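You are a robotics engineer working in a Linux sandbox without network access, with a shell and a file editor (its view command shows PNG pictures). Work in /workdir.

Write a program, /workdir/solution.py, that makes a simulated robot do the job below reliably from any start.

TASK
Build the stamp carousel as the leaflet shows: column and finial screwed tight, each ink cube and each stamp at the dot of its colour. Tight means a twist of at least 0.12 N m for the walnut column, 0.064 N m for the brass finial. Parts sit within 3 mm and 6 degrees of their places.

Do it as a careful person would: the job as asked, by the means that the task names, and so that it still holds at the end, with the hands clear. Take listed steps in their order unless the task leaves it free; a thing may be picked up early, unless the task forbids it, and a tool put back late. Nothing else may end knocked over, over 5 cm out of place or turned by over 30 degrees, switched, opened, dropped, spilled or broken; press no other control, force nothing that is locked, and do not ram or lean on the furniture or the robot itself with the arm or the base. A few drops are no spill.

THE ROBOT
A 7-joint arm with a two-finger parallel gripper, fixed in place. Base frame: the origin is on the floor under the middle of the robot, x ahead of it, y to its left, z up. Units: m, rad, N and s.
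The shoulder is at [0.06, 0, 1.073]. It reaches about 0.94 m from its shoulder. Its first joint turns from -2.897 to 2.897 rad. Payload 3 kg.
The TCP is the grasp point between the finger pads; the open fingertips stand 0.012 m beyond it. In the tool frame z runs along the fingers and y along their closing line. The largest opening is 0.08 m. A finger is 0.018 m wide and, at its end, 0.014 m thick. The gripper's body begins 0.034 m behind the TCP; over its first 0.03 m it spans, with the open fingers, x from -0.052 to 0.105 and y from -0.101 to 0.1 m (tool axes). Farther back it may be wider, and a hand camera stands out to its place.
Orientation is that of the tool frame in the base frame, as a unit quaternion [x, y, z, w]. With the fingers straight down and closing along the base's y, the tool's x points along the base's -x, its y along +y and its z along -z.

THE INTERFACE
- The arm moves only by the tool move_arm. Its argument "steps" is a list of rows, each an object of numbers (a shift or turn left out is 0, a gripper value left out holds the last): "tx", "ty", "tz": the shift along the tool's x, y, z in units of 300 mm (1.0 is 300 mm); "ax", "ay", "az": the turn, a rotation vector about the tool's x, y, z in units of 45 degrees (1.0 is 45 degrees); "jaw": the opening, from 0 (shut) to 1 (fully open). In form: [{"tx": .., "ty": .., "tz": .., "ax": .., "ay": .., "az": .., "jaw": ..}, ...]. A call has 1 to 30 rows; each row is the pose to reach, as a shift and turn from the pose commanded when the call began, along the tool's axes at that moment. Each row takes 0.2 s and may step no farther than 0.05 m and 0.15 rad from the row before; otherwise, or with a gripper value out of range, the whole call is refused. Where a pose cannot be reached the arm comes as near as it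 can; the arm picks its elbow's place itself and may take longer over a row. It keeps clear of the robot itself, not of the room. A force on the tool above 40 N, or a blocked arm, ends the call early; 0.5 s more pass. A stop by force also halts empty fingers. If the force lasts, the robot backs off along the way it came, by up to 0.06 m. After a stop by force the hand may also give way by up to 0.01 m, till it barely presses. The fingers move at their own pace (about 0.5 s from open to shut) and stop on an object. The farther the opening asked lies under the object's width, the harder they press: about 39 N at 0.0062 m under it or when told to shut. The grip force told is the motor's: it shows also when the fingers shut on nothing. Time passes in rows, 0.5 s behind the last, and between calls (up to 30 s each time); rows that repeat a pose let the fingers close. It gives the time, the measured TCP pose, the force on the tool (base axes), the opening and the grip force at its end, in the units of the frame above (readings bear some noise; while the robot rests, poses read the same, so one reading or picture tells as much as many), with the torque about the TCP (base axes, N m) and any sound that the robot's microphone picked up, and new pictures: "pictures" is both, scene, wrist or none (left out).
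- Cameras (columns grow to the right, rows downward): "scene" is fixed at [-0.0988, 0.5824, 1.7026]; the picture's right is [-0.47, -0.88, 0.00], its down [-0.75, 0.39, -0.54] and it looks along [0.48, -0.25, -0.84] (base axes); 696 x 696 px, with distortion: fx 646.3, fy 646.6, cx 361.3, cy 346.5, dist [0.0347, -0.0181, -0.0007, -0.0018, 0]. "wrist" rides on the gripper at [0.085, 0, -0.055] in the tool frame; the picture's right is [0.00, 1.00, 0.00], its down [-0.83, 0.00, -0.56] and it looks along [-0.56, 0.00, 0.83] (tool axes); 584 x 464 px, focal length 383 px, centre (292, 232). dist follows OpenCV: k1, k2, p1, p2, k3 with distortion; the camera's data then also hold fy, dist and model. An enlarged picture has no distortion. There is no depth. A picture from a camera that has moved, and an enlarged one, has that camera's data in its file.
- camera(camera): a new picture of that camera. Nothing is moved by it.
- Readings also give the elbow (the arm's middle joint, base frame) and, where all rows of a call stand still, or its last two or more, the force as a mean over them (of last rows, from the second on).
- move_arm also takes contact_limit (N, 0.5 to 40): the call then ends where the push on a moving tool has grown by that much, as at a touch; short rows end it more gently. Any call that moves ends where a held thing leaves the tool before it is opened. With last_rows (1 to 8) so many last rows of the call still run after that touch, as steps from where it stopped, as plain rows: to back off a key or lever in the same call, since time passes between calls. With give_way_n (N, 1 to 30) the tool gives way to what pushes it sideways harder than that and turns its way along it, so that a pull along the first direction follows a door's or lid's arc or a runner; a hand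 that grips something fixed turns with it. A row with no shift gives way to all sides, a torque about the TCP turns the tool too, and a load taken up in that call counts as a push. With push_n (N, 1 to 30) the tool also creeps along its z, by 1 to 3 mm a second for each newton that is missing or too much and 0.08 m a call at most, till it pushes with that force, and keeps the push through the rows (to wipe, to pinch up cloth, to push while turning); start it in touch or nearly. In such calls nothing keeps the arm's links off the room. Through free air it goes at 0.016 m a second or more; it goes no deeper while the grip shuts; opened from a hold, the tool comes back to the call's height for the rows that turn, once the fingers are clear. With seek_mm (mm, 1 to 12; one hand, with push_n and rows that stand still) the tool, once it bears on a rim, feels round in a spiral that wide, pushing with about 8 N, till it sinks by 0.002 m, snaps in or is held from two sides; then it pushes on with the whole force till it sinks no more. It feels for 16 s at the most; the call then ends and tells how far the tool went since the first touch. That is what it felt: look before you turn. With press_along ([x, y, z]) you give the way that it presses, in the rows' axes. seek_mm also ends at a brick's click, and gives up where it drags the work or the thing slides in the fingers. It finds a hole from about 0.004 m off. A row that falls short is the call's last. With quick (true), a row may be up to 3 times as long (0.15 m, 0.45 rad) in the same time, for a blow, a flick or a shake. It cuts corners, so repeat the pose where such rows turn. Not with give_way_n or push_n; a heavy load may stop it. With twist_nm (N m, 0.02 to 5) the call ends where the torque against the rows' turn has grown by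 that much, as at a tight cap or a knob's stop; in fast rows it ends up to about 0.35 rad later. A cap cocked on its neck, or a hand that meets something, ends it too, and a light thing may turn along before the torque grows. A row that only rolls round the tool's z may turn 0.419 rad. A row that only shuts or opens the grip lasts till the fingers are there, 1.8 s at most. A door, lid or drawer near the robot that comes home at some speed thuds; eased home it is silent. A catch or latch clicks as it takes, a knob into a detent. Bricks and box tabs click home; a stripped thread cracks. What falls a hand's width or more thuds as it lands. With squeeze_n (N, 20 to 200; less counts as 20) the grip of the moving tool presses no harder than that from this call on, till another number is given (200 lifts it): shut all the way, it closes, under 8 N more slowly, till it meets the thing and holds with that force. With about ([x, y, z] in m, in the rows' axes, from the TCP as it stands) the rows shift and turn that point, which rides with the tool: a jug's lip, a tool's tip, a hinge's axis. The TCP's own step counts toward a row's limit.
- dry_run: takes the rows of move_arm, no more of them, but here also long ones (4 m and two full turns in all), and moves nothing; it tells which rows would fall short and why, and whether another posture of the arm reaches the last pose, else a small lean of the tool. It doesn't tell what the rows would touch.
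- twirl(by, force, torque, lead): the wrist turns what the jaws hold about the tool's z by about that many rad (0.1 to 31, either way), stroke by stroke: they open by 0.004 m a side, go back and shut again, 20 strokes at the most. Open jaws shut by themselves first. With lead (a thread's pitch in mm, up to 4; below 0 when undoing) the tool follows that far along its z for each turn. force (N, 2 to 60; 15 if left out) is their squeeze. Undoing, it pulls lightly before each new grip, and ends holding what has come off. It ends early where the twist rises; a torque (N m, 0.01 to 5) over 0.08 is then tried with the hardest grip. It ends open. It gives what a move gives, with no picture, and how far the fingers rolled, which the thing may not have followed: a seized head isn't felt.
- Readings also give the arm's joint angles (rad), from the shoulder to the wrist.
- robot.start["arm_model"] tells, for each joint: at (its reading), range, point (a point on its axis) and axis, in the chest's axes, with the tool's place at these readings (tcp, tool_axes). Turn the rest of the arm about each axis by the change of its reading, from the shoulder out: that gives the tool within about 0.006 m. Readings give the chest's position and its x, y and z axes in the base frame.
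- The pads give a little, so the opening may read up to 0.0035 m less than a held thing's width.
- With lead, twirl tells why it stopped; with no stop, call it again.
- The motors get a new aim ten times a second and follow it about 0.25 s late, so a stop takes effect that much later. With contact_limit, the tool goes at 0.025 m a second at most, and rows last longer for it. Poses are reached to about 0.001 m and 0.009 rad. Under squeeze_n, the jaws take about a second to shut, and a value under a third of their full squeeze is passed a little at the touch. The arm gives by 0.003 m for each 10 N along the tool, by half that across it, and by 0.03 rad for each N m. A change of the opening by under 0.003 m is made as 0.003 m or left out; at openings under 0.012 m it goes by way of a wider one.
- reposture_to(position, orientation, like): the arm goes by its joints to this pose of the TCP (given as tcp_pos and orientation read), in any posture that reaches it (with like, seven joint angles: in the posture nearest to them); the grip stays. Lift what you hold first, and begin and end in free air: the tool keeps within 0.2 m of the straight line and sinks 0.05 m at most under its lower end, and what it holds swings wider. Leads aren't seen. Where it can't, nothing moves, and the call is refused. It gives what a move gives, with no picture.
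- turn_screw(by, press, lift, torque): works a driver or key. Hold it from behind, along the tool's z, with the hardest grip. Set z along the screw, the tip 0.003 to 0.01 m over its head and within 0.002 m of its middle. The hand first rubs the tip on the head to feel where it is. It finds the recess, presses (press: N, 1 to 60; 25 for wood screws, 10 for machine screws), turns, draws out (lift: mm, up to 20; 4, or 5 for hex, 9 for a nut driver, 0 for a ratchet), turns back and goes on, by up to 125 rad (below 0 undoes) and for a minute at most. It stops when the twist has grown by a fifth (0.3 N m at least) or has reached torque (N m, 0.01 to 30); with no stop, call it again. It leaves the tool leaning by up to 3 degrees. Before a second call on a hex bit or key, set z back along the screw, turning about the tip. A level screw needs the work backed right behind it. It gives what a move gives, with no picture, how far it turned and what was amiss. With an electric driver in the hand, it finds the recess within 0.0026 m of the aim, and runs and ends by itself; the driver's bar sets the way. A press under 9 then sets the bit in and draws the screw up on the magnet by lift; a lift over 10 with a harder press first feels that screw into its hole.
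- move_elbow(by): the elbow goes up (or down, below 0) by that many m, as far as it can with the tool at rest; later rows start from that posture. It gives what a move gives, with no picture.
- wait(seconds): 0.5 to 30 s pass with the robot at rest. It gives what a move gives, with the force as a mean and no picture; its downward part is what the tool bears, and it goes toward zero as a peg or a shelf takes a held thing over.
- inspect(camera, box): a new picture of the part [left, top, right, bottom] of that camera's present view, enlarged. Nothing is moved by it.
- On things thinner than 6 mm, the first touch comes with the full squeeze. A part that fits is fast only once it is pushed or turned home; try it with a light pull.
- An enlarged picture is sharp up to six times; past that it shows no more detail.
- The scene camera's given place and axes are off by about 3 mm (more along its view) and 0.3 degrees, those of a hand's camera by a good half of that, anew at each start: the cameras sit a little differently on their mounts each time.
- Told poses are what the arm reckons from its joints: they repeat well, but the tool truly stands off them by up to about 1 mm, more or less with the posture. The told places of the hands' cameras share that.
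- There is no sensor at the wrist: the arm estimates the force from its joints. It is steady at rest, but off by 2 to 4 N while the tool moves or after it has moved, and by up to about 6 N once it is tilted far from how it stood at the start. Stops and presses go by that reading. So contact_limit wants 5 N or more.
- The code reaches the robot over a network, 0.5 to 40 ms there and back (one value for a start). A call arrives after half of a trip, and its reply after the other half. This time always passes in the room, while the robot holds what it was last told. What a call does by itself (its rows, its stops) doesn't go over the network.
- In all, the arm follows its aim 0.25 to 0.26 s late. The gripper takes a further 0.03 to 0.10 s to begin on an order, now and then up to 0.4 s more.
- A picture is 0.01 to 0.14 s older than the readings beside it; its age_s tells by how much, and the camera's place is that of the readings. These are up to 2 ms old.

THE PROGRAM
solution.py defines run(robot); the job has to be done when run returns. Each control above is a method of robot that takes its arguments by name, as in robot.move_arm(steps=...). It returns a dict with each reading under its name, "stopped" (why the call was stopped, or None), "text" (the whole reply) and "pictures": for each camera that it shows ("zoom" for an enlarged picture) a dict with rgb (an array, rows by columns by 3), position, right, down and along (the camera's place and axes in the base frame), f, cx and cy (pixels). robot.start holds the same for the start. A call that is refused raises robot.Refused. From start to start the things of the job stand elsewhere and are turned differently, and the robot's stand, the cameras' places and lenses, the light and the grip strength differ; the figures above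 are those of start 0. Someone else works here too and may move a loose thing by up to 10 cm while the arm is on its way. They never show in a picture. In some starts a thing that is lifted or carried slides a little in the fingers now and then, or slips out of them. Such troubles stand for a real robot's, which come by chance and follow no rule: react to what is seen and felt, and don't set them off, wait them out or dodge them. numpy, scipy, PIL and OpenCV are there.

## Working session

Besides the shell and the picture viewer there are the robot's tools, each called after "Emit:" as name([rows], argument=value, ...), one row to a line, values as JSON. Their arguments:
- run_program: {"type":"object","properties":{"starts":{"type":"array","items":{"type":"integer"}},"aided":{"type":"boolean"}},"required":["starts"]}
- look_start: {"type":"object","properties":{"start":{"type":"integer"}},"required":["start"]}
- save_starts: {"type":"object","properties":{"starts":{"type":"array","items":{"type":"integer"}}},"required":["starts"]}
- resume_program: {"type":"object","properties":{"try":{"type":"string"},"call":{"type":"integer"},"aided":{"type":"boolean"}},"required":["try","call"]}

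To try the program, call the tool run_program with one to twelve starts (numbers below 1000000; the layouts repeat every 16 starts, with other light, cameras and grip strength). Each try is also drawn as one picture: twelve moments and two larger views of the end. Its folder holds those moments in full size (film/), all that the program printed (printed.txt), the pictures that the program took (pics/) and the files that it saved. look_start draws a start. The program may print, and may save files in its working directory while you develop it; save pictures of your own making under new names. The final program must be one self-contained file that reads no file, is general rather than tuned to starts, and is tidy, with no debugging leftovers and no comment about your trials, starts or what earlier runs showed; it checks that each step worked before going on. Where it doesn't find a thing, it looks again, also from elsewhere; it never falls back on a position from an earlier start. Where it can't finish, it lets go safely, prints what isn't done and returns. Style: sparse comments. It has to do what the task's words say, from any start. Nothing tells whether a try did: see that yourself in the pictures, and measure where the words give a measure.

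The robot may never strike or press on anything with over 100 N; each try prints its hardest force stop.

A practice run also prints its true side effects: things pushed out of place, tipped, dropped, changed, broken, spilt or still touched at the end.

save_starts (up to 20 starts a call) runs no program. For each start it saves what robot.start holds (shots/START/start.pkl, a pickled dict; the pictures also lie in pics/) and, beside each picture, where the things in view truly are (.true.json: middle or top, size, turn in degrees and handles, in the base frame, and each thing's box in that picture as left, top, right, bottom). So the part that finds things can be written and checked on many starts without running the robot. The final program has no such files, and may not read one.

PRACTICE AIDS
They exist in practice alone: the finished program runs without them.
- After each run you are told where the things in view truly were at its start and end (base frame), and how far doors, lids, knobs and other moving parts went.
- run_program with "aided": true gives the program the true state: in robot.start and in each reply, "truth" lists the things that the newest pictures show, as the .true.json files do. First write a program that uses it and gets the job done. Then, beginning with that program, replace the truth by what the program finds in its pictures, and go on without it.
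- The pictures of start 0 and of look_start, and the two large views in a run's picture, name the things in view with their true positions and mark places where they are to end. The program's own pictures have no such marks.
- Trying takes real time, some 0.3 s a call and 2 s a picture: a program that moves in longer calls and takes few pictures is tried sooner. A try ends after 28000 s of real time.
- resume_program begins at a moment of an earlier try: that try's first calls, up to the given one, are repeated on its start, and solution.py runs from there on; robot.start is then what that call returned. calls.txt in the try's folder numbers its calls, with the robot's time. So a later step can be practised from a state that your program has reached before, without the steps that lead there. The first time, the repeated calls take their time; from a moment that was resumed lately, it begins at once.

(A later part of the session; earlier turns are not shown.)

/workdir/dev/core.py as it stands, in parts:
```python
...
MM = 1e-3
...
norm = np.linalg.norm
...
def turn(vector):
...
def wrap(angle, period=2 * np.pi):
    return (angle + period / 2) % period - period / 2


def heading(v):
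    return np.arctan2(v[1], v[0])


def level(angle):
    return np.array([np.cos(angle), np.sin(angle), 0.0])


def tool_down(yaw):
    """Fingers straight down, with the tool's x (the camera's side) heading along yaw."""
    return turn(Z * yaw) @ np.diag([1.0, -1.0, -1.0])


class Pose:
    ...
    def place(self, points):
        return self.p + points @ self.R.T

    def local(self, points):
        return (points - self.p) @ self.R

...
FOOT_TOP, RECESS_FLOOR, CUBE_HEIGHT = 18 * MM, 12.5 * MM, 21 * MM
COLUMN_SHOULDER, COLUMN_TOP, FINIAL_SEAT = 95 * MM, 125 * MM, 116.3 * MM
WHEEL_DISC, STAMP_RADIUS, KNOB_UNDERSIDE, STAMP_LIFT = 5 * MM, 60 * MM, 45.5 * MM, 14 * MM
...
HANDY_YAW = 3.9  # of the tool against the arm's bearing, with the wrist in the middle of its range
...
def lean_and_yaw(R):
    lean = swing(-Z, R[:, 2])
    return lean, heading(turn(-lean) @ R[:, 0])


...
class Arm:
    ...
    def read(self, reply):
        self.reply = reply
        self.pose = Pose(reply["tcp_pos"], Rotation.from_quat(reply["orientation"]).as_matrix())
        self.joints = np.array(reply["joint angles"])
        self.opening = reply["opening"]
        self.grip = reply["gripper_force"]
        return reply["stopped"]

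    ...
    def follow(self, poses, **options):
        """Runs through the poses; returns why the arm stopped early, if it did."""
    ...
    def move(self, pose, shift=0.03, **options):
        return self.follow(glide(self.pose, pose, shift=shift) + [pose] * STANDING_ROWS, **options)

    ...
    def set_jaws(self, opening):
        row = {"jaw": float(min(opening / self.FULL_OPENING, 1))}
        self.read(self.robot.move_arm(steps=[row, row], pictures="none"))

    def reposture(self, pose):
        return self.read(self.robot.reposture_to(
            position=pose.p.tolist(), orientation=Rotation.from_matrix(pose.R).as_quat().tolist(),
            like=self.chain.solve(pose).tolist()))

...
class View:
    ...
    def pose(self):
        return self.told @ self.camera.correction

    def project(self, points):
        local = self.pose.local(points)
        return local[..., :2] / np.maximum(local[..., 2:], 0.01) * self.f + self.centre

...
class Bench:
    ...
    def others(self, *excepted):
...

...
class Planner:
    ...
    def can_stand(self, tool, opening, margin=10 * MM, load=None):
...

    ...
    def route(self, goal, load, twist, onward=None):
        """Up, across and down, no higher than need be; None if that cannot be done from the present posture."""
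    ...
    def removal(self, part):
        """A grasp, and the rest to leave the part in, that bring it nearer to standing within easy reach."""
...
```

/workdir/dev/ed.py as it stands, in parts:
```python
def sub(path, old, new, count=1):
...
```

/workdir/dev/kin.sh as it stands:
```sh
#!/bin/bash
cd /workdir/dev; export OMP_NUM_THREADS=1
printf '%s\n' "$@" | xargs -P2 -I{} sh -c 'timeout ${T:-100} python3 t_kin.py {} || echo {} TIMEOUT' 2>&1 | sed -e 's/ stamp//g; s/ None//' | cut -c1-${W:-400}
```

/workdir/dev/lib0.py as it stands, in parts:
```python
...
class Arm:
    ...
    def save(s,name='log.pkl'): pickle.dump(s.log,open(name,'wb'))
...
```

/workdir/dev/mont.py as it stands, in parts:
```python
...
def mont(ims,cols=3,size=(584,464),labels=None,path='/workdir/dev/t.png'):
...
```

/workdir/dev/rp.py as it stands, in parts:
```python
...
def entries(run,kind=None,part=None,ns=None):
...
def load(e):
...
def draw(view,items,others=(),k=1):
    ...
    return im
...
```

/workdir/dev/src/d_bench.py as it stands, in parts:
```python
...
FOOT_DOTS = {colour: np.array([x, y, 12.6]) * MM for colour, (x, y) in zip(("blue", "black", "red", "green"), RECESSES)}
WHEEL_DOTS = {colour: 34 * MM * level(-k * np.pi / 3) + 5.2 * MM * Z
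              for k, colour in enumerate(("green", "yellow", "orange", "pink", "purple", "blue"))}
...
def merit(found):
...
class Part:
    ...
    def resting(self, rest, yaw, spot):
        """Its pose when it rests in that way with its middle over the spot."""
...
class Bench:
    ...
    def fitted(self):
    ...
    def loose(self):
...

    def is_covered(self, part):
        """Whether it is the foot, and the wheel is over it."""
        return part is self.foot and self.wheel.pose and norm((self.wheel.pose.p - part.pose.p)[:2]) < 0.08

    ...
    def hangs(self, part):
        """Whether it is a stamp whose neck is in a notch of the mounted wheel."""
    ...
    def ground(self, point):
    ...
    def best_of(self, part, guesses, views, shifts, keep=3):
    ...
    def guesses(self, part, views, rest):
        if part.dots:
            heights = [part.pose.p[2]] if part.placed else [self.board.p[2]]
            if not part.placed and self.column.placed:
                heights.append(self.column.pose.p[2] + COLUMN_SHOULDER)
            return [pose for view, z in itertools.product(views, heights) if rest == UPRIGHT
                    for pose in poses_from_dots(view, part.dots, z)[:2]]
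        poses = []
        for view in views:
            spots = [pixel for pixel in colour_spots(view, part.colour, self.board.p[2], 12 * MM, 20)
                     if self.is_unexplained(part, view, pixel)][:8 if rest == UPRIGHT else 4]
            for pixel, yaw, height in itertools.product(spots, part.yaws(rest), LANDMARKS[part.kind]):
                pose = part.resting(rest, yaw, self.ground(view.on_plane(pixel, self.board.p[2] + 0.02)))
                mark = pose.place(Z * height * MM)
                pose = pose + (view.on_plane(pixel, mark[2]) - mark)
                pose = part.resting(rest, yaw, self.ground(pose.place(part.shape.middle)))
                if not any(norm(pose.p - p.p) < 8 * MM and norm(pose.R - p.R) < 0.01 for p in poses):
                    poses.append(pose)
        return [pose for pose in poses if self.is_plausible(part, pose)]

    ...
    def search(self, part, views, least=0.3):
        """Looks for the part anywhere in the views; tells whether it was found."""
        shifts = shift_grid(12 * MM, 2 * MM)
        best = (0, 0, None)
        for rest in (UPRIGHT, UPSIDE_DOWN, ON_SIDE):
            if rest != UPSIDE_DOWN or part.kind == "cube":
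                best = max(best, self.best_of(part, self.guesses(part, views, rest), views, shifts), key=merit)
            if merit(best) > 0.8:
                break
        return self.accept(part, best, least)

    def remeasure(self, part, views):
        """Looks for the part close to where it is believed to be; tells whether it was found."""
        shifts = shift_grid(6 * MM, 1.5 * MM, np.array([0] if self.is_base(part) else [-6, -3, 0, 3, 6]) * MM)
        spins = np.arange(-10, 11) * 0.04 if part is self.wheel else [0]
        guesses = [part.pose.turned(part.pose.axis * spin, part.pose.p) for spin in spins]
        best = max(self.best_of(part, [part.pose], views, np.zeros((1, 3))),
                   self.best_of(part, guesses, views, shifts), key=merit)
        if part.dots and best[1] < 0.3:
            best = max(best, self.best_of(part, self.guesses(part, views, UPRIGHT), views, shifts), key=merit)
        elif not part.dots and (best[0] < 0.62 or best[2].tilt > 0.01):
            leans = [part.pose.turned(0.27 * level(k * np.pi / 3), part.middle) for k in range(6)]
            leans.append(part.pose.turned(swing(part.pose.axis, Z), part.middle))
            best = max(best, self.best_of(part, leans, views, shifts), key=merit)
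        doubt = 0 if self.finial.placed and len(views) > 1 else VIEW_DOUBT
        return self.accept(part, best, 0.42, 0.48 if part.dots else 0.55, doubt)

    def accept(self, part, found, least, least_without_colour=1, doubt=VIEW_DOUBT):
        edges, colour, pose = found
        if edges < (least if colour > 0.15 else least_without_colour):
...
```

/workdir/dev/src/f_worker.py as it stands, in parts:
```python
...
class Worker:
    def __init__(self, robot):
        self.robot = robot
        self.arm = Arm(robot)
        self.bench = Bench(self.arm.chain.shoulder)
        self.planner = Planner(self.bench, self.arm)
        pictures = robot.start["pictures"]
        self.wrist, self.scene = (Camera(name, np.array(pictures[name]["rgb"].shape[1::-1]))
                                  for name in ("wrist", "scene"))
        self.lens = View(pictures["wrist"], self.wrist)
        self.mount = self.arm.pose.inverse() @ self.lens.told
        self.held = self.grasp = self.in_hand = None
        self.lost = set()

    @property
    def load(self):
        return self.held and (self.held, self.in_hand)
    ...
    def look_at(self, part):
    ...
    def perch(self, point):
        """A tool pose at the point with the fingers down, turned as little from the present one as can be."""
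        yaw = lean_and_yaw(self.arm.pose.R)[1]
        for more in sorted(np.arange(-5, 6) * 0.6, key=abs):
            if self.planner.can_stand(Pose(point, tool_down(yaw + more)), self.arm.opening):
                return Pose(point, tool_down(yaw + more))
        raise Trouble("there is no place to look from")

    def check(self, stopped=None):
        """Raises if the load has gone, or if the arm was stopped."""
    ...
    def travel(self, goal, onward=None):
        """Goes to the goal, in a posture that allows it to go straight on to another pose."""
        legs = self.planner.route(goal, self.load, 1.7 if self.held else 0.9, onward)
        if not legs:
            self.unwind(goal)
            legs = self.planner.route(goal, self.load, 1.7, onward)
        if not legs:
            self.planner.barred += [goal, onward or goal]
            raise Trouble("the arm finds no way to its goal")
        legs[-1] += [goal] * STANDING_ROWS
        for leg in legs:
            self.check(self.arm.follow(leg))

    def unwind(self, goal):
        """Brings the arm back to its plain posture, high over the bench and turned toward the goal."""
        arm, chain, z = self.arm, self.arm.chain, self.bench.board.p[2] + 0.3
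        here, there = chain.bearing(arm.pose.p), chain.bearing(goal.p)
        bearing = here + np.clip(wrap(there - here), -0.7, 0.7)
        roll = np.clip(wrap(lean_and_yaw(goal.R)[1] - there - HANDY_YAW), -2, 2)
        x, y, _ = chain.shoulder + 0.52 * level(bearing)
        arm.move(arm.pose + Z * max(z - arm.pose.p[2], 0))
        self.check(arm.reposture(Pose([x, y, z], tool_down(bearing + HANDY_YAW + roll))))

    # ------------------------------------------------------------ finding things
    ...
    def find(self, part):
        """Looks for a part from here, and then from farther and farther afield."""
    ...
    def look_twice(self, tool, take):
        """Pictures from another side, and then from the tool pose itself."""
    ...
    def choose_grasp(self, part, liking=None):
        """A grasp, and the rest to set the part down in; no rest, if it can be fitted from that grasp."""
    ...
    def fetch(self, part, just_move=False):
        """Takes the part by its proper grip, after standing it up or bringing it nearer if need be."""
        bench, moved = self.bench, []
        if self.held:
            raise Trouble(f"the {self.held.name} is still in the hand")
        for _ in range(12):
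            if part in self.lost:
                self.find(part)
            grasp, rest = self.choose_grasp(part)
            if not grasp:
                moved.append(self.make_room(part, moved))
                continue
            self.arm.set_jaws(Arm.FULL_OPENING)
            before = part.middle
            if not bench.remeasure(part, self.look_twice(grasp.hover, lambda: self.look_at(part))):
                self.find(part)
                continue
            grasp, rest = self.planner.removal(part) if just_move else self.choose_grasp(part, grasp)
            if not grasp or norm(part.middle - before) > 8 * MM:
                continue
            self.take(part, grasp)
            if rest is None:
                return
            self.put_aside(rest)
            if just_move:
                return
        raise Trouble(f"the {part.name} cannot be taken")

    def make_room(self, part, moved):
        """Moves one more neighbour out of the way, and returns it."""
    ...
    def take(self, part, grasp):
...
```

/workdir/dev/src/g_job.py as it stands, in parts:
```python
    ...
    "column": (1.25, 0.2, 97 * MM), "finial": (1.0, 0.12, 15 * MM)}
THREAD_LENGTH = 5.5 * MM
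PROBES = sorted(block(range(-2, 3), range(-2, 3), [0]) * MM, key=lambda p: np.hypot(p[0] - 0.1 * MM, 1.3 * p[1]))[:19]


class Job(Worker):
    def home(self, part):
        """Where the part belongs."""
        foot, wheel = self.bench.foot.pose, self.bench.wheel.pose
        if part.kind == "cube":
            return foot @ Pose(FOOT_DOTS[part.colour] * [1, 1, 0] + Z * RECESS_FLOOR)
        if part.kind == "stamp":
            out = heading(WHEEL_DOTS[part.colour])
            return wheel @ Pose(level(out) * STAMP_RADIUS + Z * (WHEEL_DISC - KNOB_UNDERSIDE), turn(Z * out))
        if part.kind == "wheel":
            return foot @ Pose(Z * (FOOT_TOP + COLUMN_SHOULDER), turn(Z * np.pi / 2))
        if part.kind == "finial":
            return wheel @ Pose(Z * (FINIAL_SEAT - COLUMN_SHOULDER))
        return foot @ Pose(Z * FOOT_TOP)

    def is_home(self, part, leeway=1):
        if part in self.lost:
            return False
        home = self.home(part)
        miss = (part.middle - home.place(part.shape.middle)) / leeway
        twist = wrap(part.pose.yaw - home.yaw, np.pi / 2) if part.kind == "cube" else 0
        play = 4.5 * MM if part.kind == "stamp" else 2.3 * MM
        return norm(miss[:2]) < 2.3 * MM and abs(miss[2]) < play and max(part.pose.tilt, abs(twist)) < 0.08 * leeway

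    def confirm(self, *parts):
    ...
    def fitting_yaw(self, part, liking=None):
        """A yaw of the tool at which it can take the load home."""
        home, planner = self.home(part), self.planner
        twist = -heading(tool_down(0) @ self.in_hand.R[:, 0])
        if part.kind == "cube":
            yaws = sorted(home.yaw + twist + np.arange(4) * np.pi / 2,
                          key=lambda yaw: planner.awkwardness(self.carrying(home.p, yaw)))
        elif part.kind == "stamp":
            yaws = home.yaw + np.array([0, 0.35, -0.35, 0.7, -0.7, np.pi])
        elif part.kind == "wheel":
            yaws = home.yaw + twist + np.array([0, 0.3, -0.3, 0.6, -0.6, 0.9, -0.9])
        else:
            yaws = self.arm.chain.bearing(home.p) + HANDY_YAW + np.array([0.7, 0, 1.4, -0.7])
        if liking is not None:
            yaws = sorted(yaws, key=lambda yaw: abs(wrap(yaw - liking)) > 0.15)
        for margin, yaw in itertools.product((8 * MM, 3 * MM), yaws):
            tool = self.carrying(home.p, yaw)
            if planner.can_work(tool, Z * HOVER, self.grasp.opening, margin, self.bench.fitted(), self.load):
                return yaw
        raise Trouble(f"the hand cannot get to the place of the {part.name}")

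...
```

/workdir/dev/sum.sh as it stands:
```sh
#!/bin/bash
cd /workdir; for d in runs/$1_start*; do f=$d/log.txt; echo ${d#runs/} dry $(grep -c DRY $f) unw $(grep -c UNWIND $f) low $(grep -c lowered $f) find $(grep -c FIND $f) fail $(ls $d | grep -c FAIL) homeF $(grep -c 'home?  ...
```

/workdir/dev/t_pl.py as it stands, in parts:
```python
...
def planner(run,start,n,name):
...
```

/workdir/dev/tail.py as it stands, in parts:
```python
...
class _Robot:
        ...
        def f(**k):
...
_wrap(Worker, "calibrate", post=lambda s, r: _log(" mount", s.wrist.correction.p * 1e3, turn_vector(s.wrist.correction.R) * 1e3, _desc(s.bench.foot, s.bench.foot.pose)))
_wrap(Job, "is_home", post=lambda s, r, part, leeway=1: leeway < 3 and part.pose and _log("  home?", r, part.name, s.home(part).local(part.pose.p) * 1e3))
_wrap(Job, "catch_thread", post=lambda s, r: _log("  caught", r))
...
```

```bash
cd /workdir; dev/sum.sh 022 | awk '{print $1,$3,$5,$7,$9,$11,$13,$15}' | tr '\n' ';'; echo; W=190 dev/lg 022_start5004 | grep -v -E ' see (yellow|orange|pink|purple|blue|green|black|red|walnut|foot|wheel)|load|lowered|home\? True|opening' | awk '$1<720' | grep -B4 -A3 -E 'TROUBLE' | cut -c1-190 | head -70
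```

```text
022_start1000 0 2 15 0 0 0 0;022_start10009 0 2 13 0 0 0 0;022_start11010 0 3 13 0 0 0 0;022_start12011 0 3 16 1 1 0 2;022_start2001 0 1 18 0 0 0 2;022_start3002 0 2 23 0 0 2 0;022_start4003 0 2 17 0 0 0 1;022_start5004 0 7 45 7 63 5 21;022_start6005 0 1 17 0 0 2 0;022_start7006 0 5 15 0 0 0 1;022_start8007 0 3 16 0 0 0 1;022_start9008 0 2 19 1 1 0 0;
 0 0.0 STEP survey
 5 2.2 move_arm [-82.1 402.4 1028.1] F [-0.7, -0.2, 0.1] op 0.0801 ["stopped in row 1: the arm was blocked (arm near the robot's body)"] q [1.5 -0.3 0.4 2.5 0.2 0.9 1.8]
 5 2.2 TROUBLE stopped in row 1: the arm was blocked (arm near the robot's body); the commanded pose is now the measured one
 10 4.4 move_arm [-82.1 402.4 1028. ] F [-0.4, 0.5, 0.2] op 0.0801 ["stopped in row 1: the arm was blocked (arm near the robot's body)"] q [1.5 -0.3 0.4 2.5 0.2 0.9 1.8]
 10 4.4 TROUBLE stopped in row 1: the arm was blocked (arm near the robot's body); the commanded pose is now the measured one
 24 16.3 see brass finial e0.53 c0.61 [384.5 505.3 760.6] t0.0 y-6.5
 52 57.5 mount [1. -1.3 0.8] [0.3 0. 1. ] [240.7 581.7 763.9] t0.0 y-0.5
 53 57.5 STEP install black cube
--
 194 253.3 take green cube 14 [0. 0.] aside 0 lean 0
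 213 278.3 move_arm [284.7 537.1 788.2] F [0.3, -0.2, 1.7] op 0.0312 ['stopped in row 8: TOUCH'] q [1.2 0.6 -0.1 2.1 0.1 0.5 -0.4]
 224 293.4 STEP install red cube
 233 303.8 take red cube 14 [0. 0.] aside 0 lean 0
 241 317.5 TROUBLE the fingers did not close on the red cube
 254 331.0 see brass finial e0.51 c0.60 [383.8 504.1 760.3] t0.0 y-10.9
 264 351.8 take red cube 14 [0. 0.] aside 0 lean 0
 281 373.4 move_arm [196.5 537.9 781.7] F [0.7, 0.0, 1.5] op 0.0315 ['stopped in row 7: TOUCH'] q [1.4 0.5 -0.1 2.2 0.1 0.4 -0.4]
--
 477 733.7 STEP install brass finial
 487 746.3 see brass finial e0.75 c0.86 [381.9 504.1 759.8] t0.0 y-6.4
 487 746.3 take brass finial 8 [0. 0.] aside 0 lean 0
 499 761.1 move_arm [381.7 503.9 866.3] F [0.5, -0.3, 1.4] op 0.0 ['stopped in row 4: the held thing left the tool'] q [0.8 0.4 0.2 2. -0.1 0.7 0.8]
 499 761.1 TROUBLE the brass finial slipped out of the fingers
 512 775.9 see brass finial e0.48 c0.69 [415.6 446.2 758.1] t163.9 y176.9
 521 794.1 see brass finial e0.50 c0.83 [415.7 445.3 762.4] t29.9 y16.7
 521 794.1 take brass finial 8 [0. 4.] aside 0 lean 34
 527 806.4 TROUBLE the fingers did not close on the brass finial
 534 816.0 UNWIND [0.3 0.6 0.8 1.3 -0.6 1.6 -0.5]
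 536 819.6 reposture_to [245.8 486. 1048.7] F [0.5, -0.1, 0.1] op 0.0796 [] q [1.1 -0.1 0.1 2.2 0. 1. -0.4]
 543 824.6 see brass finial e0.48 c0.65 [414.9 445.8 758.5] t162.6 y-149.6
--
 670 990.4 move_arm [242. 584.7 908.8] F [0.8, -0.2, 0.6] op 0.026 ['stopped in row 5: TOUCH'] q [0.2 0.9 1.2 1.9 -0.7 0.9 -1.1]
 675 996.2 move_arm [240.6 580.2 908.5] F [0.7, -0.2, 2.3] op 0.026 ['stopped in row 5: TOUCH'] q [0.1 0.9 1.2 2. -0.7 0.9 -1.1]
 681 1003.2 move_arm [242.8 584.2 909.1] F [0.8, 0.1, 1.8] op 0.026 ['stopped in row 4: TOUCH'] q [0.2 0.9 1.2 2. -0.7 0.9 -1.1]
 689 1012.8 move_arm [240.9 579.6 908.6] F [1.3, -0.5, 0.9] op 0.026 ['stopped in row 5: TOUCH'] q [0.1 0.9 1.2 2. -0.7 0.9 -1.1]
 691 1014.1 TROUBLE the brass finial does not go in
 691 1014.1 put_aside 0
 691 1014.1 TROUBLE there is no place to put the brass finial
 691 1014.1 put_aside 1
 691 1014.1 TROUBLE there is no place to put the brass finial
 691 1014.1 put_aside 2
 691 1014.1 TROUBLE there is no place to put the brass finial
 697 1025.2 move_arm [60.6 595.4 766.9] F [0.8, -0.3, 0.9] op 0.026 ['stopped in row 13: TOUCH'] q [0.8 0.9 0.8 1.9 -1. 0.7 -0.2]
 701 1030.5 UNWIND [0.7 0.8 0.9 2. -0.9 0.8 -0.2]
 703 1036.1 reposture_to [-35. 511.2 1048.9] F [0.3, 1.1, 1.0] op 0.0798 [] q [1.7 -0.1 0.1 2.2 0. 1. 0.2]
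```

```bash
cd /workdir; W=170 dev/lg 022_start5004 543 800 | grep -v -E ' see (yellow|orange|pink|purple|blue|green|black|red|walnut|foot|wheel)|TOUCH|twirl' | head -40; echo; W=170 G='pink|TROUBLE|UNW|REFUSED|STEP' dev/lg 022_start5004 960 1200 | head -40; ls runs/022_start5004 | grep -E 'finial' | head -12 | tr '\n' ' '; ls runs/022_start5004 | grep FAIL | head -12 | tr '\n' ' '
```

```text
 543 824.6 see brass finial e0.48 c0.65 [414.9 445.8 758.5] t162.6 y-149.6
 552 842.4 see brass finial e0.52 c0.86 [414.9 444.7 762.6] t30.2 y16.0
 552 842.4 take brass finial 8 [0. 0.] aside 0 lean 30
 561 858.5 opening 0.0273 21.9
 565 863.8 load brass finial e0.52 d [0. 0. -0.1] rot [-0. 0. 0.] p [0.1 0. 15.1] 
 569 869.4 lowered to 7.6
 571 870.7 load brass finial e0.50 d [0. 0.1 -0.2] rot [-0. 0. 0.] p [0.1 0.1 14.9] 
 576 877.8 lowered to 7.7
 578 879.1 load brass finial e0.57 d [2.8 0.2 -1.3] rot [0. 14.5 -0. ] p [2.9 0.3 13.6] 
 580 882.8 lowered to 7.4
 582 884.1 load brass finial e0.55 d [0. 0.1 0. ] rot [0. 0. 0.] p [2.9 0.4 13.6] 
 586 889.8 lowered to 7.2
 588 891.1 load brass finial e0.55 d [-0. 0.1 -0.5] rot [0. 0. 0.] p [2.9 0.5 13.2] 
 594 899.5 lowered to 7.1
 596 900.8 load brass finial e0.56 d [0. 0. -0.4] rot [-0. 0. 0.] p [2.9 0.5 12.8] 
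 601 907.8 lowered to 7.7
 603 909.1 load brass finial e0.56 d [-0. 0.1 0.1] rot [0. 0. 0.] p [2.9 0.6 12.8] 
 606 913.7 lowered to 7.2
 608 915.0 load brass finial e0.56 d [0. 0. -0.] rot [-0. 0. 0.] p [2.9 0.7 12.8] 
 610 918.1 lowered to 7.2
 612 919.4 load brass finial e0.54 d [0. 0.1 -0.2] rot [-0. 0. 0.] p [2.9 0.7 12.7] 
 618 927.7 lowered to 7.4
 620 929.0 load brass finial e0.58 d [-0. -0.1 -0.2] rot [-0. 0. 0.1] p [2.9 0.6 12.5] 
 626 937.3 lowered to 7.7
 628 938.6 load brass finial e0.58 d [0. -0. 0.] rot [-0. 0. 0.1] p [2.9 0.6 12.5] 
 634 946.9 lowered to 7.1
 636 948.2 load brass finial e0.58 d [0. -0. 0.1] rot [-0. 0. 0.] p [2.9 0.6 12.6] 
 642 956.6 lowered to 7.6
 644 958.0 load brass finial e0.56 d [0. 0. 0.1] rot [-0. 0. 0.] p [2.9 0.6 12.7] 
 649 965.1 lowered to 7.3
 651 966.4 load brass finial e0.56 d [0. 0.1 -0.2] rot [0. 0. 0.] p [2.9 0.7 12.6] 
 654 970.9 lowered to 6.7
 656 972.2 load brass finial e0.56 d [0. 0. 0.3] rot [-0. 0. 0.] p [3. 0.8 12.8] 
 662 980.7 lowered to 5.8
 664 982.0 load brass finial e0.57 d [-0. -0.1 -0.8] rot [-0. 0. -0.] p [2.9 0.7 12. ] 
 670 990.4 lowered to 7.8
 672 991.7 load brass finial e0.57 d [0. 0. 0.6] rot [-0. 0. 0.] p [3. 0.7 12.6] 
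 675 996.2 lowered to 6.9
 677 997.5 load brass finial e0.58 d [-0. -0.1 -0.2] rot [-0. 0. 0.] p [3. 0.6 12.3] 
 681 1003.2 lowered to 7.8

 972 1547.3 see pink stamp e0.73 c0.86 [400.5 493. 782. ] t0.0 y13.1
 972 1547.3 take pink stamp 53 [0. 0.] aside 0 lean 0
 986 1564.6 load pink stamp e0.70 d [-0.1 0.4 0.8] rot [-0.2 -0.1 0. ] p [-0.1 0.4 60.9] 
1004 1591.1 see pink stamp e0.54 c0.28 [238.9 521.7 854.5] t0.0 y-2.4
1004 1591.1 home? False pink stamp [-2.2 1.3 0.6]
1004 1591.1 TROUBLE the pink stamp is not in its place
1017 1605.9 see pink stamp e0.40 c0.44 [239. 522.5 851.4] t0.0 y-5.9
1017 1605.9 see pink stamp e0.17 c0.45 [238.2 538.2 800.7] t0.0 y0.6
1017 1605.9 FIND pink stamp
1018 1605.9 see pink stamp e0.00 c0.00 None
1027 1617.7 see pink stamp e0.17 c0.37 [237.7 538.3 800.7] t0.0 y-0.2
1041 1633.0 see pink stamp e0.08 c0.74 [104. 485.1 763.3] t95.4 y31.0
1053 1648.7 UNWIND [0.6 -0.2 0.9 2.3 0.4 1.2 0.6]
1054 1650.3 REFUSED reposture_to it found no way there; nothing moved
1057 1654.1 UNWIND [0.6 -0.2 0.8 2.1 0.4 1.4 0.6]
1069 1665.6 see pink stamp e0.41 c0.39 [238.9 523.1 851. ] t0.0 y-4.6
1069 1665.6 see pink stamp e0.00 c0.00 None
1069 1665.6 FIND pink stamp
1070 1665.6 see pink stamp e0.00 c0.00 None
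1079 1676.2 see pink stamp e0.00 c0.00 None
1093 1690.1 see pink stamp e0.09 c0.73 [103.8 485.2 762.8] t94.7 y35.7
1108 1708.5 see pink stamp e0.13 c0.54 [213.8 573.9 798.4] t0.0 y-2.9
1118 1719.9 see pink stamp e0.10 c0.58 [236.7 556.5 779.9] t94.1 y83.3
1119 1719.9 see pink stamp e0.00 c0.00 None
1119 1719.9 TROUBLE the pink stamp is nowhere to be seen
1132 1732.8 see pink stamp e0.39 c0.43 [239. 522.2 851.6] t0.0 y-4.9
1132 1732.8 see pink stamp e0.14 c0.48 [238.1 540.2 800.4] t0.0 y3.6
1132 1732.8 FIND pink stamp
1133 1732.8 see pink stamp e0.00 c0.00 None
1142 1744.7 see pink stamp e0.00 c0.00 None
1156 1761.0 see pink stamp e0.08 c0.71 [103.9 486.1 762.6] t93.9 y33.7
1169 1775.7 see pink stamp e0.15 c0.41 [227.5 543.4 799.4] t0.0 y-4.4
1179 1787.1 see pink stamp e0.13 c0.45 [237.2 550.3 797.1] t0.0 y-1.3
1180 1787.1 see pink stamp e0.24 c0.30 [166.5 561.7 798.5] t0.0 y-1.2
1180 1787.1 TROUBLE the pink stamp is nowhere to be seen
1193 1800.2 see pink stamp e0.38 c0.46 [239. 522.4 851.1] t0.0 y-11.1
1193 1800.2 see pink stamp e0.05 c0.82 [238. 561.8 798.5] t0.0 y0.6
1193 1800.2 FIND pink stamp
1194 1800.2 see pink stamp e0.00 c0.00 None
v0254_rem_brass_finial.jpg v0487_rem_brass_finial.jpg v0512_search_brass_finial.jpg v0521_rem_brass_finial.jpg v0543_rem_brass_finial.jpg v0552_rem_brass_finial.jpg v0565_load_brass_finial.jpg v0571_load_brass_finial.jpg v0578_load_brass_finial.jpg v0582_load_brass_finial.jpg v0588_load_brass_finial.jpg v0596_load_brass_finial.jpg v0254_REMFAIL_red_cube.jpg v0713_REMFAIL_brass_finial.jpg v1017_REMFAIL_pink_stamp.jpg v1017_SEARCHFAIL_pink_stamp.jpg v1018_SEARCHFAIL_pink_stamp.jpg v1027_SEARCHFAIL_pink_stamp.jpg v1041_SEARCHFAIL_pink_stamp.jpg v1069_REMFAIL_pink_stamp.jpg v1069_SEARCHFAIL_pink_stamp.jpg v1070_SEARCHFAIL_pink_stamp.jpg v1079_SEARCHFAIL_pink_stamp.jpg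 v1093_SEARCHFAIL_pink_stamp.jpg 
```

```bash
cd /workdir/dev; python3 rp.py 022_start5004 3 0552_rem_brass 0565_load 1004_rem_pink 1004_rem_wheel;  cp t.jpg t1.jpg; python3 - <<'E'
from rp import *
e=next(entries('022_start5004',('rem',),'pink',[1017])); B,p,V=load(e)
print(e['cams'])
out=[]
for v in V:
    q=v.project(p.middle).astype(int); im=draw(v,[(p.shape,p.pose)],B.others(p,B.peg),3); raw=cv2.resize(v.picture['rgb'],None,fx=3,fy=3,interpolation=cv2.INTER_CUBIC)
    x,y=np.clip(q*3,150,[1752-150,1392-150]); out+=[raw[y-150:y+150,x-150:x+150],im[y-150:y+150,x-150:x+150]]
mont(out,6,(210,210),path='t2.jpg')
a=Image.open('t1.jpg'); b=Image.open('t2.jpg'); c=Image.new('RGB',(a.width,a.height+b.height)); c.paste(a,(0,0)); c.paste(b,(0,a.height)); c.save('t.jpg')
E
```

```text
{'wrist': (array([1., 1., 1.]), (array([ 0., -0.,  0.]), array([[ 1., -0.,  0.],
       [ 0.,  1., -0.],
       [-0.,  0.,  1.]]))), 'scene': (array([1., 1., 1.]), (array([0., 0., 0.]), array([[1., 0., 0.],
       [0., 1., 0.],
       [0., 0., 1.]])))}
```

View /workdir/dev/t.jpg

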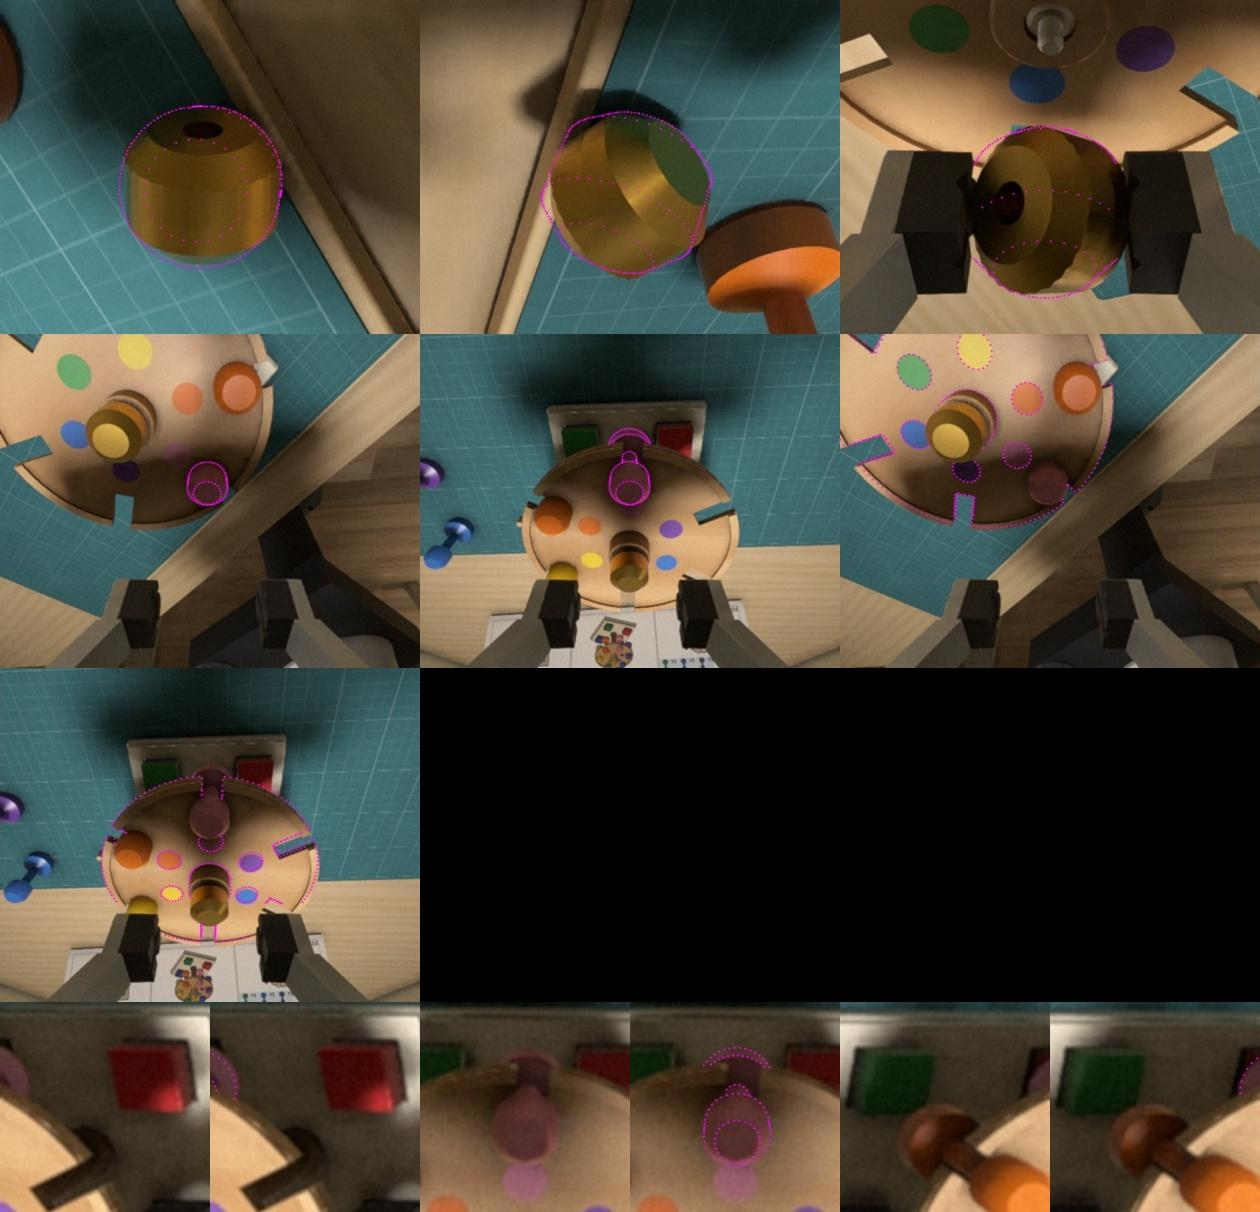

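```bash
cd /workdir; W=150 dev/lg 022_start5004 0 24 | head -12;  head -16 runs/022_start5004/calls.txt | tr '\n' ';'; echo; W=130 G='pink|TROUBLE|STEP' dev/lg 022_start5004 1194 1420 | grep -v 'None' | tail -14;  W=130 G='green st|TROUBLE|STEP' dev/lg 022_start5004 1700 1900 | tail -12; echo; W=140 dev/lg 022_start8007 | grep -B4 -A0 TROUBLE;  W=140 G='green cube' dev/lg 022_start8007 | head -8; echo; W=140 dev/lg 022_start12011 | grep -B5 -A0 'TROUBLE the hand'; W=140 G='red cube' dev/lg 022_start12011 | head -8; grep -h 'home? False' runs/022_start{3002,6005}/log.txt
```

```text
 0 0.0 STEP survey
 5 2.2 move_arm [-82.1 402.4 1028.1] F [-0.7, -0.2, 0.1] op 0.0801 ["stopped in row 1: the arm was blocked (arm near the robot's body)"] q [1.5 -0.3 0
 5 2.2 TROUBLE stopped in row 1: the arm was blocked (arm near the robot's body); the commanded pose is now the measured one
 10 4.4 move_arm [-82.1 402.4 1028. ] F [-0.4, 0.5, 0.2] op 0.0801 ["stopped in row 1: the arm was blocked (arm near the robot's body)"] q [1.5 -0.3 0
 10 4.4 TROUBLE stopped in row 1: the arm was blocked (arm near the robot's body); the commanded pose is now the measured one
 23 16.3 see foot e0.45 c1.00 [242.8 582.6 764.2] t0.0 y-0.7
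 24 16.3 see wheel e0.62 c0.92 [-106.3 603.5 760. ] t0.0 y52.8
 24 16.3 see yellow stamp e0.58 c0.78 [529. 589.9 781.9] t0.0 y-2.9
 24 16.3 see orange stamp e0.55 c0.87 [458. 491.7 781.5] t0.0 y-25.4
 24 16.3 see pink stamp e0.58 c0.75 [526.2 689.8 782.6] t0.0 y2.5
 24 16.3 see purple stamp e0.57 c0.82 [463.1 571.8 781.2] t0.0 y-12.2
 24 16.3 see blue stamp e0.62 c0.82 [458.5 651.5 783. ] t0.0 y5.9
1 1.0 s move_arm;2 1.0 s inspect;3 1.0 s inspect;4 1.6 s dry_run;5 2.2 s move_arm;6 3.1 s move_arm;7 3.1 s inspect;8 3.2 s inspect;9 3.8 s dry_run;10 4.4 s move_arm;11 5.3 s move_arm;12 5.3 s inspect;13 5.4 s inspect;14 5.9 s dry_run;15 6.8 s move_arm;16 11.1 s move_arm;
1304 1921.1 see pink stamp e0.25 c0.26 [166.6 561.7 798.4] t0.0 y-1.2
1313 1935.1 see pink stamp e0.21 c0.00 [167.3 564.9 796.5] t19.6 y1.6
1313 1935.1 FIND pink stamp
1314 1935.1 see pink stamp e0.37 c0.50 [312.5 480. 763.1] t93.0 y39.1
1325 1949.4 see pink stamp e0.06 c0.80 [240. 563.5 799.1] t0.0 y-0.4
1339 1967.6 see pink stamp e0.08 c0.72 [103.5 485.4 763.1] t95.9 y34.6
1352 1982.8 see pink stamp e0.16 c0.45 [213.5 573.4 797.9] t0.0 y1.7
1362 1994.7 see pink stamp e0.12 c0.51 [234.7 559.2 782.6] t95.9 y-100.6
1363 1994.7 see pink stamp e0.26 c0.32 [166.5 561.7 798.5] t0.0 y-1.0
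1372 2009.9 see pink stamp e0.23 c-0.00 [167. 566.8 793.8] t17.2 y-2.1
1372 2009.9 FIND pink stamp
1373 2009.9 see pink stamp e0.21 c0.52 [305.6 464.3 780.5] t0.0 y1.5
1398 2040.7 see pink stamp e0.14 c0.33 [107.3 495.6 763.3] t92.9 y14.8
1411 2055.4 see pink stamp e0.12 c0.47 [212.2 595.1 781. ] t95.3 y-88.9
1759 2517.4 see green stamp e0.66 c0.67 [245.7 639.4 853.9] t0.0 y106.8
1759 2517.4 home? False green stamp [-2.2 -1. 0.1]
1759 2517.4 TROUBLE the green stamp is not in its place
1773 2536.9 see green stamp e0.62 c0.33 [246. 639.5 852.4] t0.0 y105.8
1781 2555.0 see green stamp e0.64 c0.34 [245.4 639.4 854. ] t0.0 y107.5
1781 2555.0 home? False green stamp [-2.1 -0.8 0.2]
1790 2568.0 see green stamp e0.70 c0.41 [245.1 639.8 854.1] t0.0 y110.4
1790 2568.0 take green stamp 53 [0. 0.] aside 0 lean 0
1808 2596.5 load green stamp e0.79 d [-0. 0. 1.7] rot [0.1 0. 0. ] p [0. 0. 62.] 
1827 2624.4 see green stamp e0.67 c0.63 [243.9 641.8 853.9] t0.0 y-123.3
1827 2624.4 home? True green stamp [0.6 -0. 0.1]
1827 2624.4 STEP sweep [0]

 169 229.5 load wheel e0.76 d [-0. -0. 0.6] rot [0.1 0.1 -0.4] p [0.5 -0. 20.5] 
 172 234.5 move_arm [-188.1 587.5 769.8] F [0.3, -0.8, 0.8] op 0.0273 ['stopped in row 9: TOUCH'] q [1.6 0.8 0.4 1.8 -0.4 0.6 -0.4]
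 172 234.5 lowered to -0.7
 174 237.3 MAKE_ROOM green cube
 174 237.3 TROUBLE the hand cannot get at the green cube
 16 13.4 see green cube e0.60 c0.91 [-117.3 453.8 754.4] t0.0 y53.5
 120 169.2 STEP install green cube
 120 169.2 MAKE_ROOM green cube
 146 200.1 MAKE_ROOM green cube
 174 237.3 MAKE_ROOM green cube
 174 237.3 TROUBLE the hand cannot get at the green cube
 187 251.8 see green cube e0.59 c0.93 [-115.7 455.4 751.7] t0.0 y53.5
 196 268.0 see green cube e0.73 c0.92 [-115.9 456.8 756. ] t15.9 y51.2

 161 228.5 lowered to 0.2
 172 243.8 see green cube e0.75 c0.90 [354.7 537.2 771.6] t0.0 y-0.2
 172 243.8 home? True green cube [-0.2 -0.3 -0.5]
 172 243.8 STEP install red cube
 172 243.8 MAKE_ROOM red cube
 172 243.8 TROUBLE the hand cannot get at the red cube
 14 12.1 see red cube e0.70 c0.89 [159.3 534.2 760.7] t20.3 y5.0
 172 243.8 STEP install red cube
 172 243.8 MAKE_ROOM red cube
 172 243.8 TROUBLE the hand cannot get at the red cube
 185 257.6 see red cube e0.73 c0.89 [158.7 531.5 761.2] t20.9 y5.8
 194 274.9 see red cube e0.78 c0.93 [159.3 530.4 759.8] t0.0 y0.5
 194 274.9 take red cube 14 [0. 0.] aside 0 lean 0
 208 292.5 load red cube e0.83 d [-0. 0.1 -1.2] rot [0. -0. 0.4] p [-0.9 0.1 20.3] 
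 250  341.1   home? False red cube [-3.2  2.7 -3.9]
 267  367.2   home? False red cube [-3.1  3.  -3.3]
 230  312.3   home? False red cube [-2.8  2.7 -2.7]
 247  338.1   home? False red cube [-3.2  2.8 -3.4]
```

```bash
cd /workdir/dev; python3 - <<'E'
from ed import sub
import re
# home moves to the bench
old='''    def home(self, part):
        """Where the part belongs."""
        foot, wheel = self.bench.foot.pose, self.bench.wheel.pose
        if part.kind == "cube":
            return foot @ Pose(FOOT_DOTS[part.colour] * [1, 1, 0] + Z * RECESS_FLOOR)
        if part.kind == "stamp":
            out = heading(WHEEL_DOTS[part.colour])
            return wheel @ Pose(level(out) * STAMP_RADIUS + Z * (WHEEL_DISC - KNOB_UNDERSIDE), turn(Z * out))
        if part.kind == "wheel":
            return foot @ Pose(Z * (FOOT_TOP + COLUMN_SHOULDER), turn(Z * np.pi / 2))
        if part.kind == "finial":
            return wheel @ Pose(Z * (FINIAL_SEAT - COLUMN_SHOULDER))
        return foot @ Pose(Z * FOOT_TOP)

'''
sub('src/g_job.py', old, '')
sub('src/d_bench.py', '''    def is_covered(self, part):''', old.replace('self.bench.','self.')+'''    def is_covered(self, part):''')
s=open('src/g_job.py').read().replace('self.home(','self.bench.home('); open('src/g_job.py','w').write(s)
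s=open('tail.py').read().replace('s.home(part)','s.bench.home(part)'); open('tail.py','w').write(s)
sub('src/g_job.py','np.mean([self.bench.home(part)','np.mean([bench.home(part)')
sub('src/g_job.py','Pose(self.bench.home(part).p, turn','Pose(bench.home(part).p, turn')
sub('src/g_job.py','before, liking = self.bench.home(part).p','before, liking = bench.home(part).p')
sub('src/g_job.py','if norm(self.bench.home(part).p - before)','if norm(bench.home(part).p - before)')
sub('src/g_job.py','''        return norm(self.arm.pose.place(self.in_hand.p) - self.bench.home(self.held).p) < THREAD_LENGTH + 2 * MM
''','''        return norm(self.arm.pose.place(self.in_hand.p) - self.bench.home(self.held).p) < THREAD_LENGTH + 2 * MM
''')
sub('src/g_job.py','''        miss = (part.middle - home.place(part.shape.middle)) / leeway
        twist = wrap(part.pose.yaw - home.yaw, np.pi / 2) if part.kind == "cube" else 0
        play = 4.5 * MM if part.kind == "stamp" else 2.3 * MM
        return norm(miss[:2]) < 2.3 * MM and abs(miss[2]) < play and max(part.pose.tilt, abs(twist)) < 0.08 * leeway
''','''        miss = home.local(part.middle) - part.shape.middle
        if part.kind == "stamp":
            miss -= miss.clip(*NOTCH_STOPS)
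        twist = wrap(part.pose.yaw - home.yaw, np.pi / 2) if part.kind == "cube" else 0
        return max(norm(miss[:2]), abs(miss[2])) < 2.3 * MM * leeway and max(part.pose.tilt, abs(twist)) < 0.08 * leeway
''')
sub('src/g_job.py','''THREAD_LENGTH = 5.5 * MM
''','''THREAD_LENGTH = 5.5 * MM
NOTCH_STOPS = np.array([(-1.5, -1, -2.2), (0, 1, 2.2)]) * MM  # a notch lets its stamp stray only outward
''')
sub('src/g_job.py','''        if liking is not None:
            yaws = sorted(yaws, key=lambda yaw: abs(wrap(yaw - liking)) > 0.15)
''','''        if liking is not None:
            yaws = sorted(yaws, key=lambda yaw: abs(wrap(yaw - liking)) > 0.15)
        close = self.bench.fitted() + [stamp for stamp in self.bench.loose() if self.bench.hangs(stamp)]
''')
sub('src/g_job.py','margin, self.bench.fitted(), self.load)','margin, close, self.load)')
# guesses on the wheel
sub('src/d_bench.py','''        poses = []
        for view in views:
            spots = [pixel''','''        poses = []
        if self.wheel.placed and rest == UPRIGHT and part.kind in ("stamp", "finial"):
            poses += [self.home(other) for other in self.parts if other.kind == part.kind]
        for view in views:
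            spots = [pixel''')
sub('src/d_bench.py','''        return self.accept(part, best, least)
''','''        return merit(best) > 0.5 and self.accept(part, best, least)
''')
sub('src/d_bench.py','''            best = max(best, self.best_of(part, leans, views, shifts), key=merit)
''','''            best = max(best, self.best_of(part, leans, views, shifts), key=merit)
        if part is self.finial and best[0] < 0.62:  # nearly a ball, so it may lie quite another way
            ways = [part.resting(rest, yaw, self.ground(part.middle))
                    for rest in (UPRIGHT, ON_SIDE) for yaw in part.yaws(rest)]
            best = max(best, self.best_of(part, ways, views, shifts, keep=8), key=merit)
''')
# worker
sub('src/f_worker.py','''        """A tool pose at the point with the fingers down, turned as little from the present one as can be."""
        yaw = lean_and_yaw(self.arm.pose.R)[1]
        for more in sorted(np.arange(-5, 6) * 0.6, key=abs):
            if self.planner.can_stand(Pose(point, tool_down(yaw + more)), self.arm.opening):
                return Pose(point, tool_down(yaw + more))
''','''        """A tool pose at or over the point with the fingers down, turned little from the present one."""
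        yaw = lean_and_yaw(self.arm.pose.R)[1]
        for rise, more in itertools.product((0, 0.03, 0.06, 0.1), sorted(np.arange(-5, 6) * 0.6, key=abs)):
            tool = Pose(point + Z * rise, tool_down(yaw + more))
            if self.planner.can_stand(tool, self.arm.opening):
                return tool
''')
sub('src/f_worker.py','''        legs = self.planner.route(goal, self.load, 1.7 if self.held else 0.9, onward)
        if not legs:
''','''        legs = None if self.was_stopped else self.planner.route(goal, self.load, 1.7 if self.held else 0.9, onward)
        self.was_stopped = False
        if not legs:
''')
sub('src/f_worker.py','''        for leg in legs:
            self.check(self.arm.follow(leg))
''','''        for leg in legs:
            stopped = self.arm.follow(leg)
            self.was_stopped = bool(stopped)
            self.check(stopped)
''')
sub('src/f_worker.py','''        self.lost = set()

''','''        self.lost = set()
        self.was_stopped = False

''')
sub('src/f_worker.py','''        arm.move(arm.pose + Z * max(z - arm.pose.p[2], 0))
        self.check(arm.reposture(Pose([x, y, z], tool_down(bearing + HANDY_YAW + roll))))
''','''        plain = Pose([x, y, z], tool_down(bearing + HANDY_YAW + roll))
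        arm.move(arm.pose + Z * max(z - arm.pose.p[2], 0))
        try:
            self.check(arm.reposture(plain))
        except self.robot.Refused:
            arm.move(Pose(plain.p, tool_down(lean_and_yaw(arm.pose.R)[1])))
            self.check(arm.reposture(plain))
''')
sub('src/f_worker.py','''            grasp, rest = self.choose_grasp(part)
            if not grasp:
                moved.append(self.make_room(part, moved))
                continue
            self.arm.set_jaws(Arm.FULL_OPENING)
            before = part.middle
            if not bench.remeasure(part, self.look_twice(grasp.hover, lambda: self.look_at(part))):
                self.find(part)
                continue
            grasp, rest = self.planner.removal(part) if just_move else self.choose_grasp(part, grasp)
            if not grasp or norm(part.middle - before) > 8 * MM:
                continue
            self.take(part, grasp)
''','''            grasp, rest = self.choose_grasp(part)
            self.arm.set_jaws(Arm.FULL_OPENING)
            before = part.middle
            lookout = grasp.hover if grasp else self.perch(before + Z * 0.08)
            if not bench.remeasure(part, self.look_twice(lookout, lambda: self.look_at(part))):
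                self.find(part)
                continue
            if norm(part.middle - before) > 8 * MM:
                continue
            grasp, rest = self.planner.removal(part) if just_move else self.choose_grasp(part, grasp)
            if not grasp:
                moved.append(self.make_room(part, moved))
                continue
            self.take(part, grasp)
''')
E
./build.sh; awk 'length>120{print FILENAME": "FNR": "length}' src/*.py; grep -n 'home' t_kin.py | head -3; cat > t_x.py <<'E'
from rp import *
for e in entries('022_start5004',None,None,[512,521,543,552,713,1017,1027,1069,1132,1304,1363]):
    if e['kind']=='load' or not any(k in e['part'] for k in('finial','pink')): continue
    B,p,V=load(e); last=[]; bo=B.best_of
    B.best_of=lambda *a,**k:(last.append(bo(*a,**k)),last[-1])[1]
    ok=B.remeasure(p,V) if e['kind']=='rem' else B.search(p,V); f=max(last,key=merit)
    print(e['n'],e['kind'],p.name,ok,'e%.2f c%.2f'%f[:2],f[2] and (f[2].place(p.shape.middle)*1e3,round(np.degrees(f[2].tilt))))
E
python3 t_x.py; cat ../runs/02[012]_*/log.txt | grep -E 'load brass' | awk '{print $6}' | sort | uniq -c | tr '\n' ' ' | sed 's/  */ /g'
```

```text
512 rem pink stamp True e0.57 c0.75 (array([525.6, 688.5, 781.8]), 0)
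512 search brass finial True e0.48 c0.69 (array([415.6, 446.2, 758.1]), 164)
521 rem brass finial True e0.78 c0.79 (array([415.3, 445.9, 762.1]), 90)
543 rem pink stamp True e0.57 c0.85 (array([525.4, 688.5, 781.8]), 0)
543 rem brass finial True e0.48 c0.65 (array([414.9, 445.8, 758.5]), 163)
552 rem brass finial True e0.72 c0.87 (array([414.8, 445.7, 762.1]), 89)
713 rem pink stamp True e0.56 c0.83 (array([526.2, 689.4, 780. ]), 0)
713 rem brass finial False e0.37 c0.54 (array([ 65.4, 581. , 756.6]), 87)
713 search brass finial True e0.41 c0.52 (array([ 65.2, 577.9, 760.8]), 88)
1017 rem pink stamp False e0.40 c0.44 (array([239. , 522.5, 851.4]), 0)
1017 search pink stamp True e0.39 c0.46 (array([239.1, 522.7, 851.1]), 0)
1027 search pink stamp True e0.37 c0.39 (array([239.1, 522.8, 851.1]), 0)
1069 rem pink stamp False e0.41 c0.39 (array([238.9, 523.1, 851. ]), 0)
1069 search pink stamp True e0.41 c0.39 (array([238.7, 522.9, 851.2]), 0)
1132 rem pink stamp False e0.39 c0.43 (array([239. , 522.2, 851.6]), 0)
1132 search pink stamp True e0.38 c0.44 (array([239. , 522.2, 851.5]), 0)
1304 search pink stamp True e0.63 c0.32 (array([239.2, 528.5, 853.7]), 0)
1363 search pink stamp True e0.62 c0.33 (array([239.2, 528.5, 853.8]), 0)
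 1 e0.49 1 e0.50 1 e0.52 1 e0.54 2 e0.55 6 e0.56 5 e0.57 4 e0.58 1 e0.76 1 e0.78 1 e0.80 3 e0.82 1 e0.83 1 e0.84 1 e0.85 2 e0.86 2 e0.87 1 e0.88 5 e0.89 5 e0.90 3 e0.91 4 e0.92 5 e0.93 2 e0.94 
```

```bash
cd /workdir/dev; W=110 ./kin.sh 0 1 2 3 4 5 6 7 8 9 10 11 12 13 14 15 3:1 6:2 7:3 12:4 1:5 14:6
```

```text
0 8s 366 U green cube h14 l15 >0 U U U  
1 10s 407 green cube h14 l12 >0 orange h7 l0 >1 orange h53 l43 >0 U  
2 7s 360 U  
3 10s 397 green cube h14 l18 U >1 green h53 l35 >0 U  
4 9s 393 U U U >1 green h53 l35 >0 U  
5 14s 425 >0 yellow h53 l12 >0 pink h53 l20 >0 blue h53 l16 >0 U  
6 12s 395 pink h53 l32 >0 blue h53 l20 >0 U  
7 6s 376 >0 U  
8 8s 378 green cube h14 l15 U >0  
9 6s 355 U U  
10 10s 387 >0 U pink h53 l12 >0  
11 12s 396 pink h53 l20 >0 >0 U  
12 9s 390 >0 pink h53 l12 >0 U  
13 8s 381 U >1 green h53 l43 >0  
15 5s 353 U U*  
14 13s 388 brass finial h8 l32 >1 U brass finial h14 l30 >0 U U  
3 1 12s 454 [green cube rest1 r0.54] green cube h14 l54 >0 U [blue rest1 r0.75] >1 blue h53 l43 >0 >1 green h5
6 2 17s 490 [red cube rest2 r0.67] red cube h9 l28 >1 red cube h14 l34 >0 [orange rest1 r0.64] orange h7 l0 >1
7 3 18s 482 >0 [red cube rest2 r0.55] red cube h9 l32 >1 red cube h14 l30 >0 [yellow rest1 r0.72] yellow h7 l1
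12 4 17s 498 [black cube rest2 r0.50] black cube h9 l24 >1 U black cube h14 l34 >0 [blue cube rest2 r0.67] blu
14 6 24s 514 [walnut column rest1 r0.53] ROOM:walnut column >0 walnut column h45 l2 >1 walnut column h75 l30 >
1 5 62s 499 green cube h14 l12 >0 [red cube rest2 r0.49] red cube h9 l32 >1 red cube h14 l54 >0 [walnut column
```

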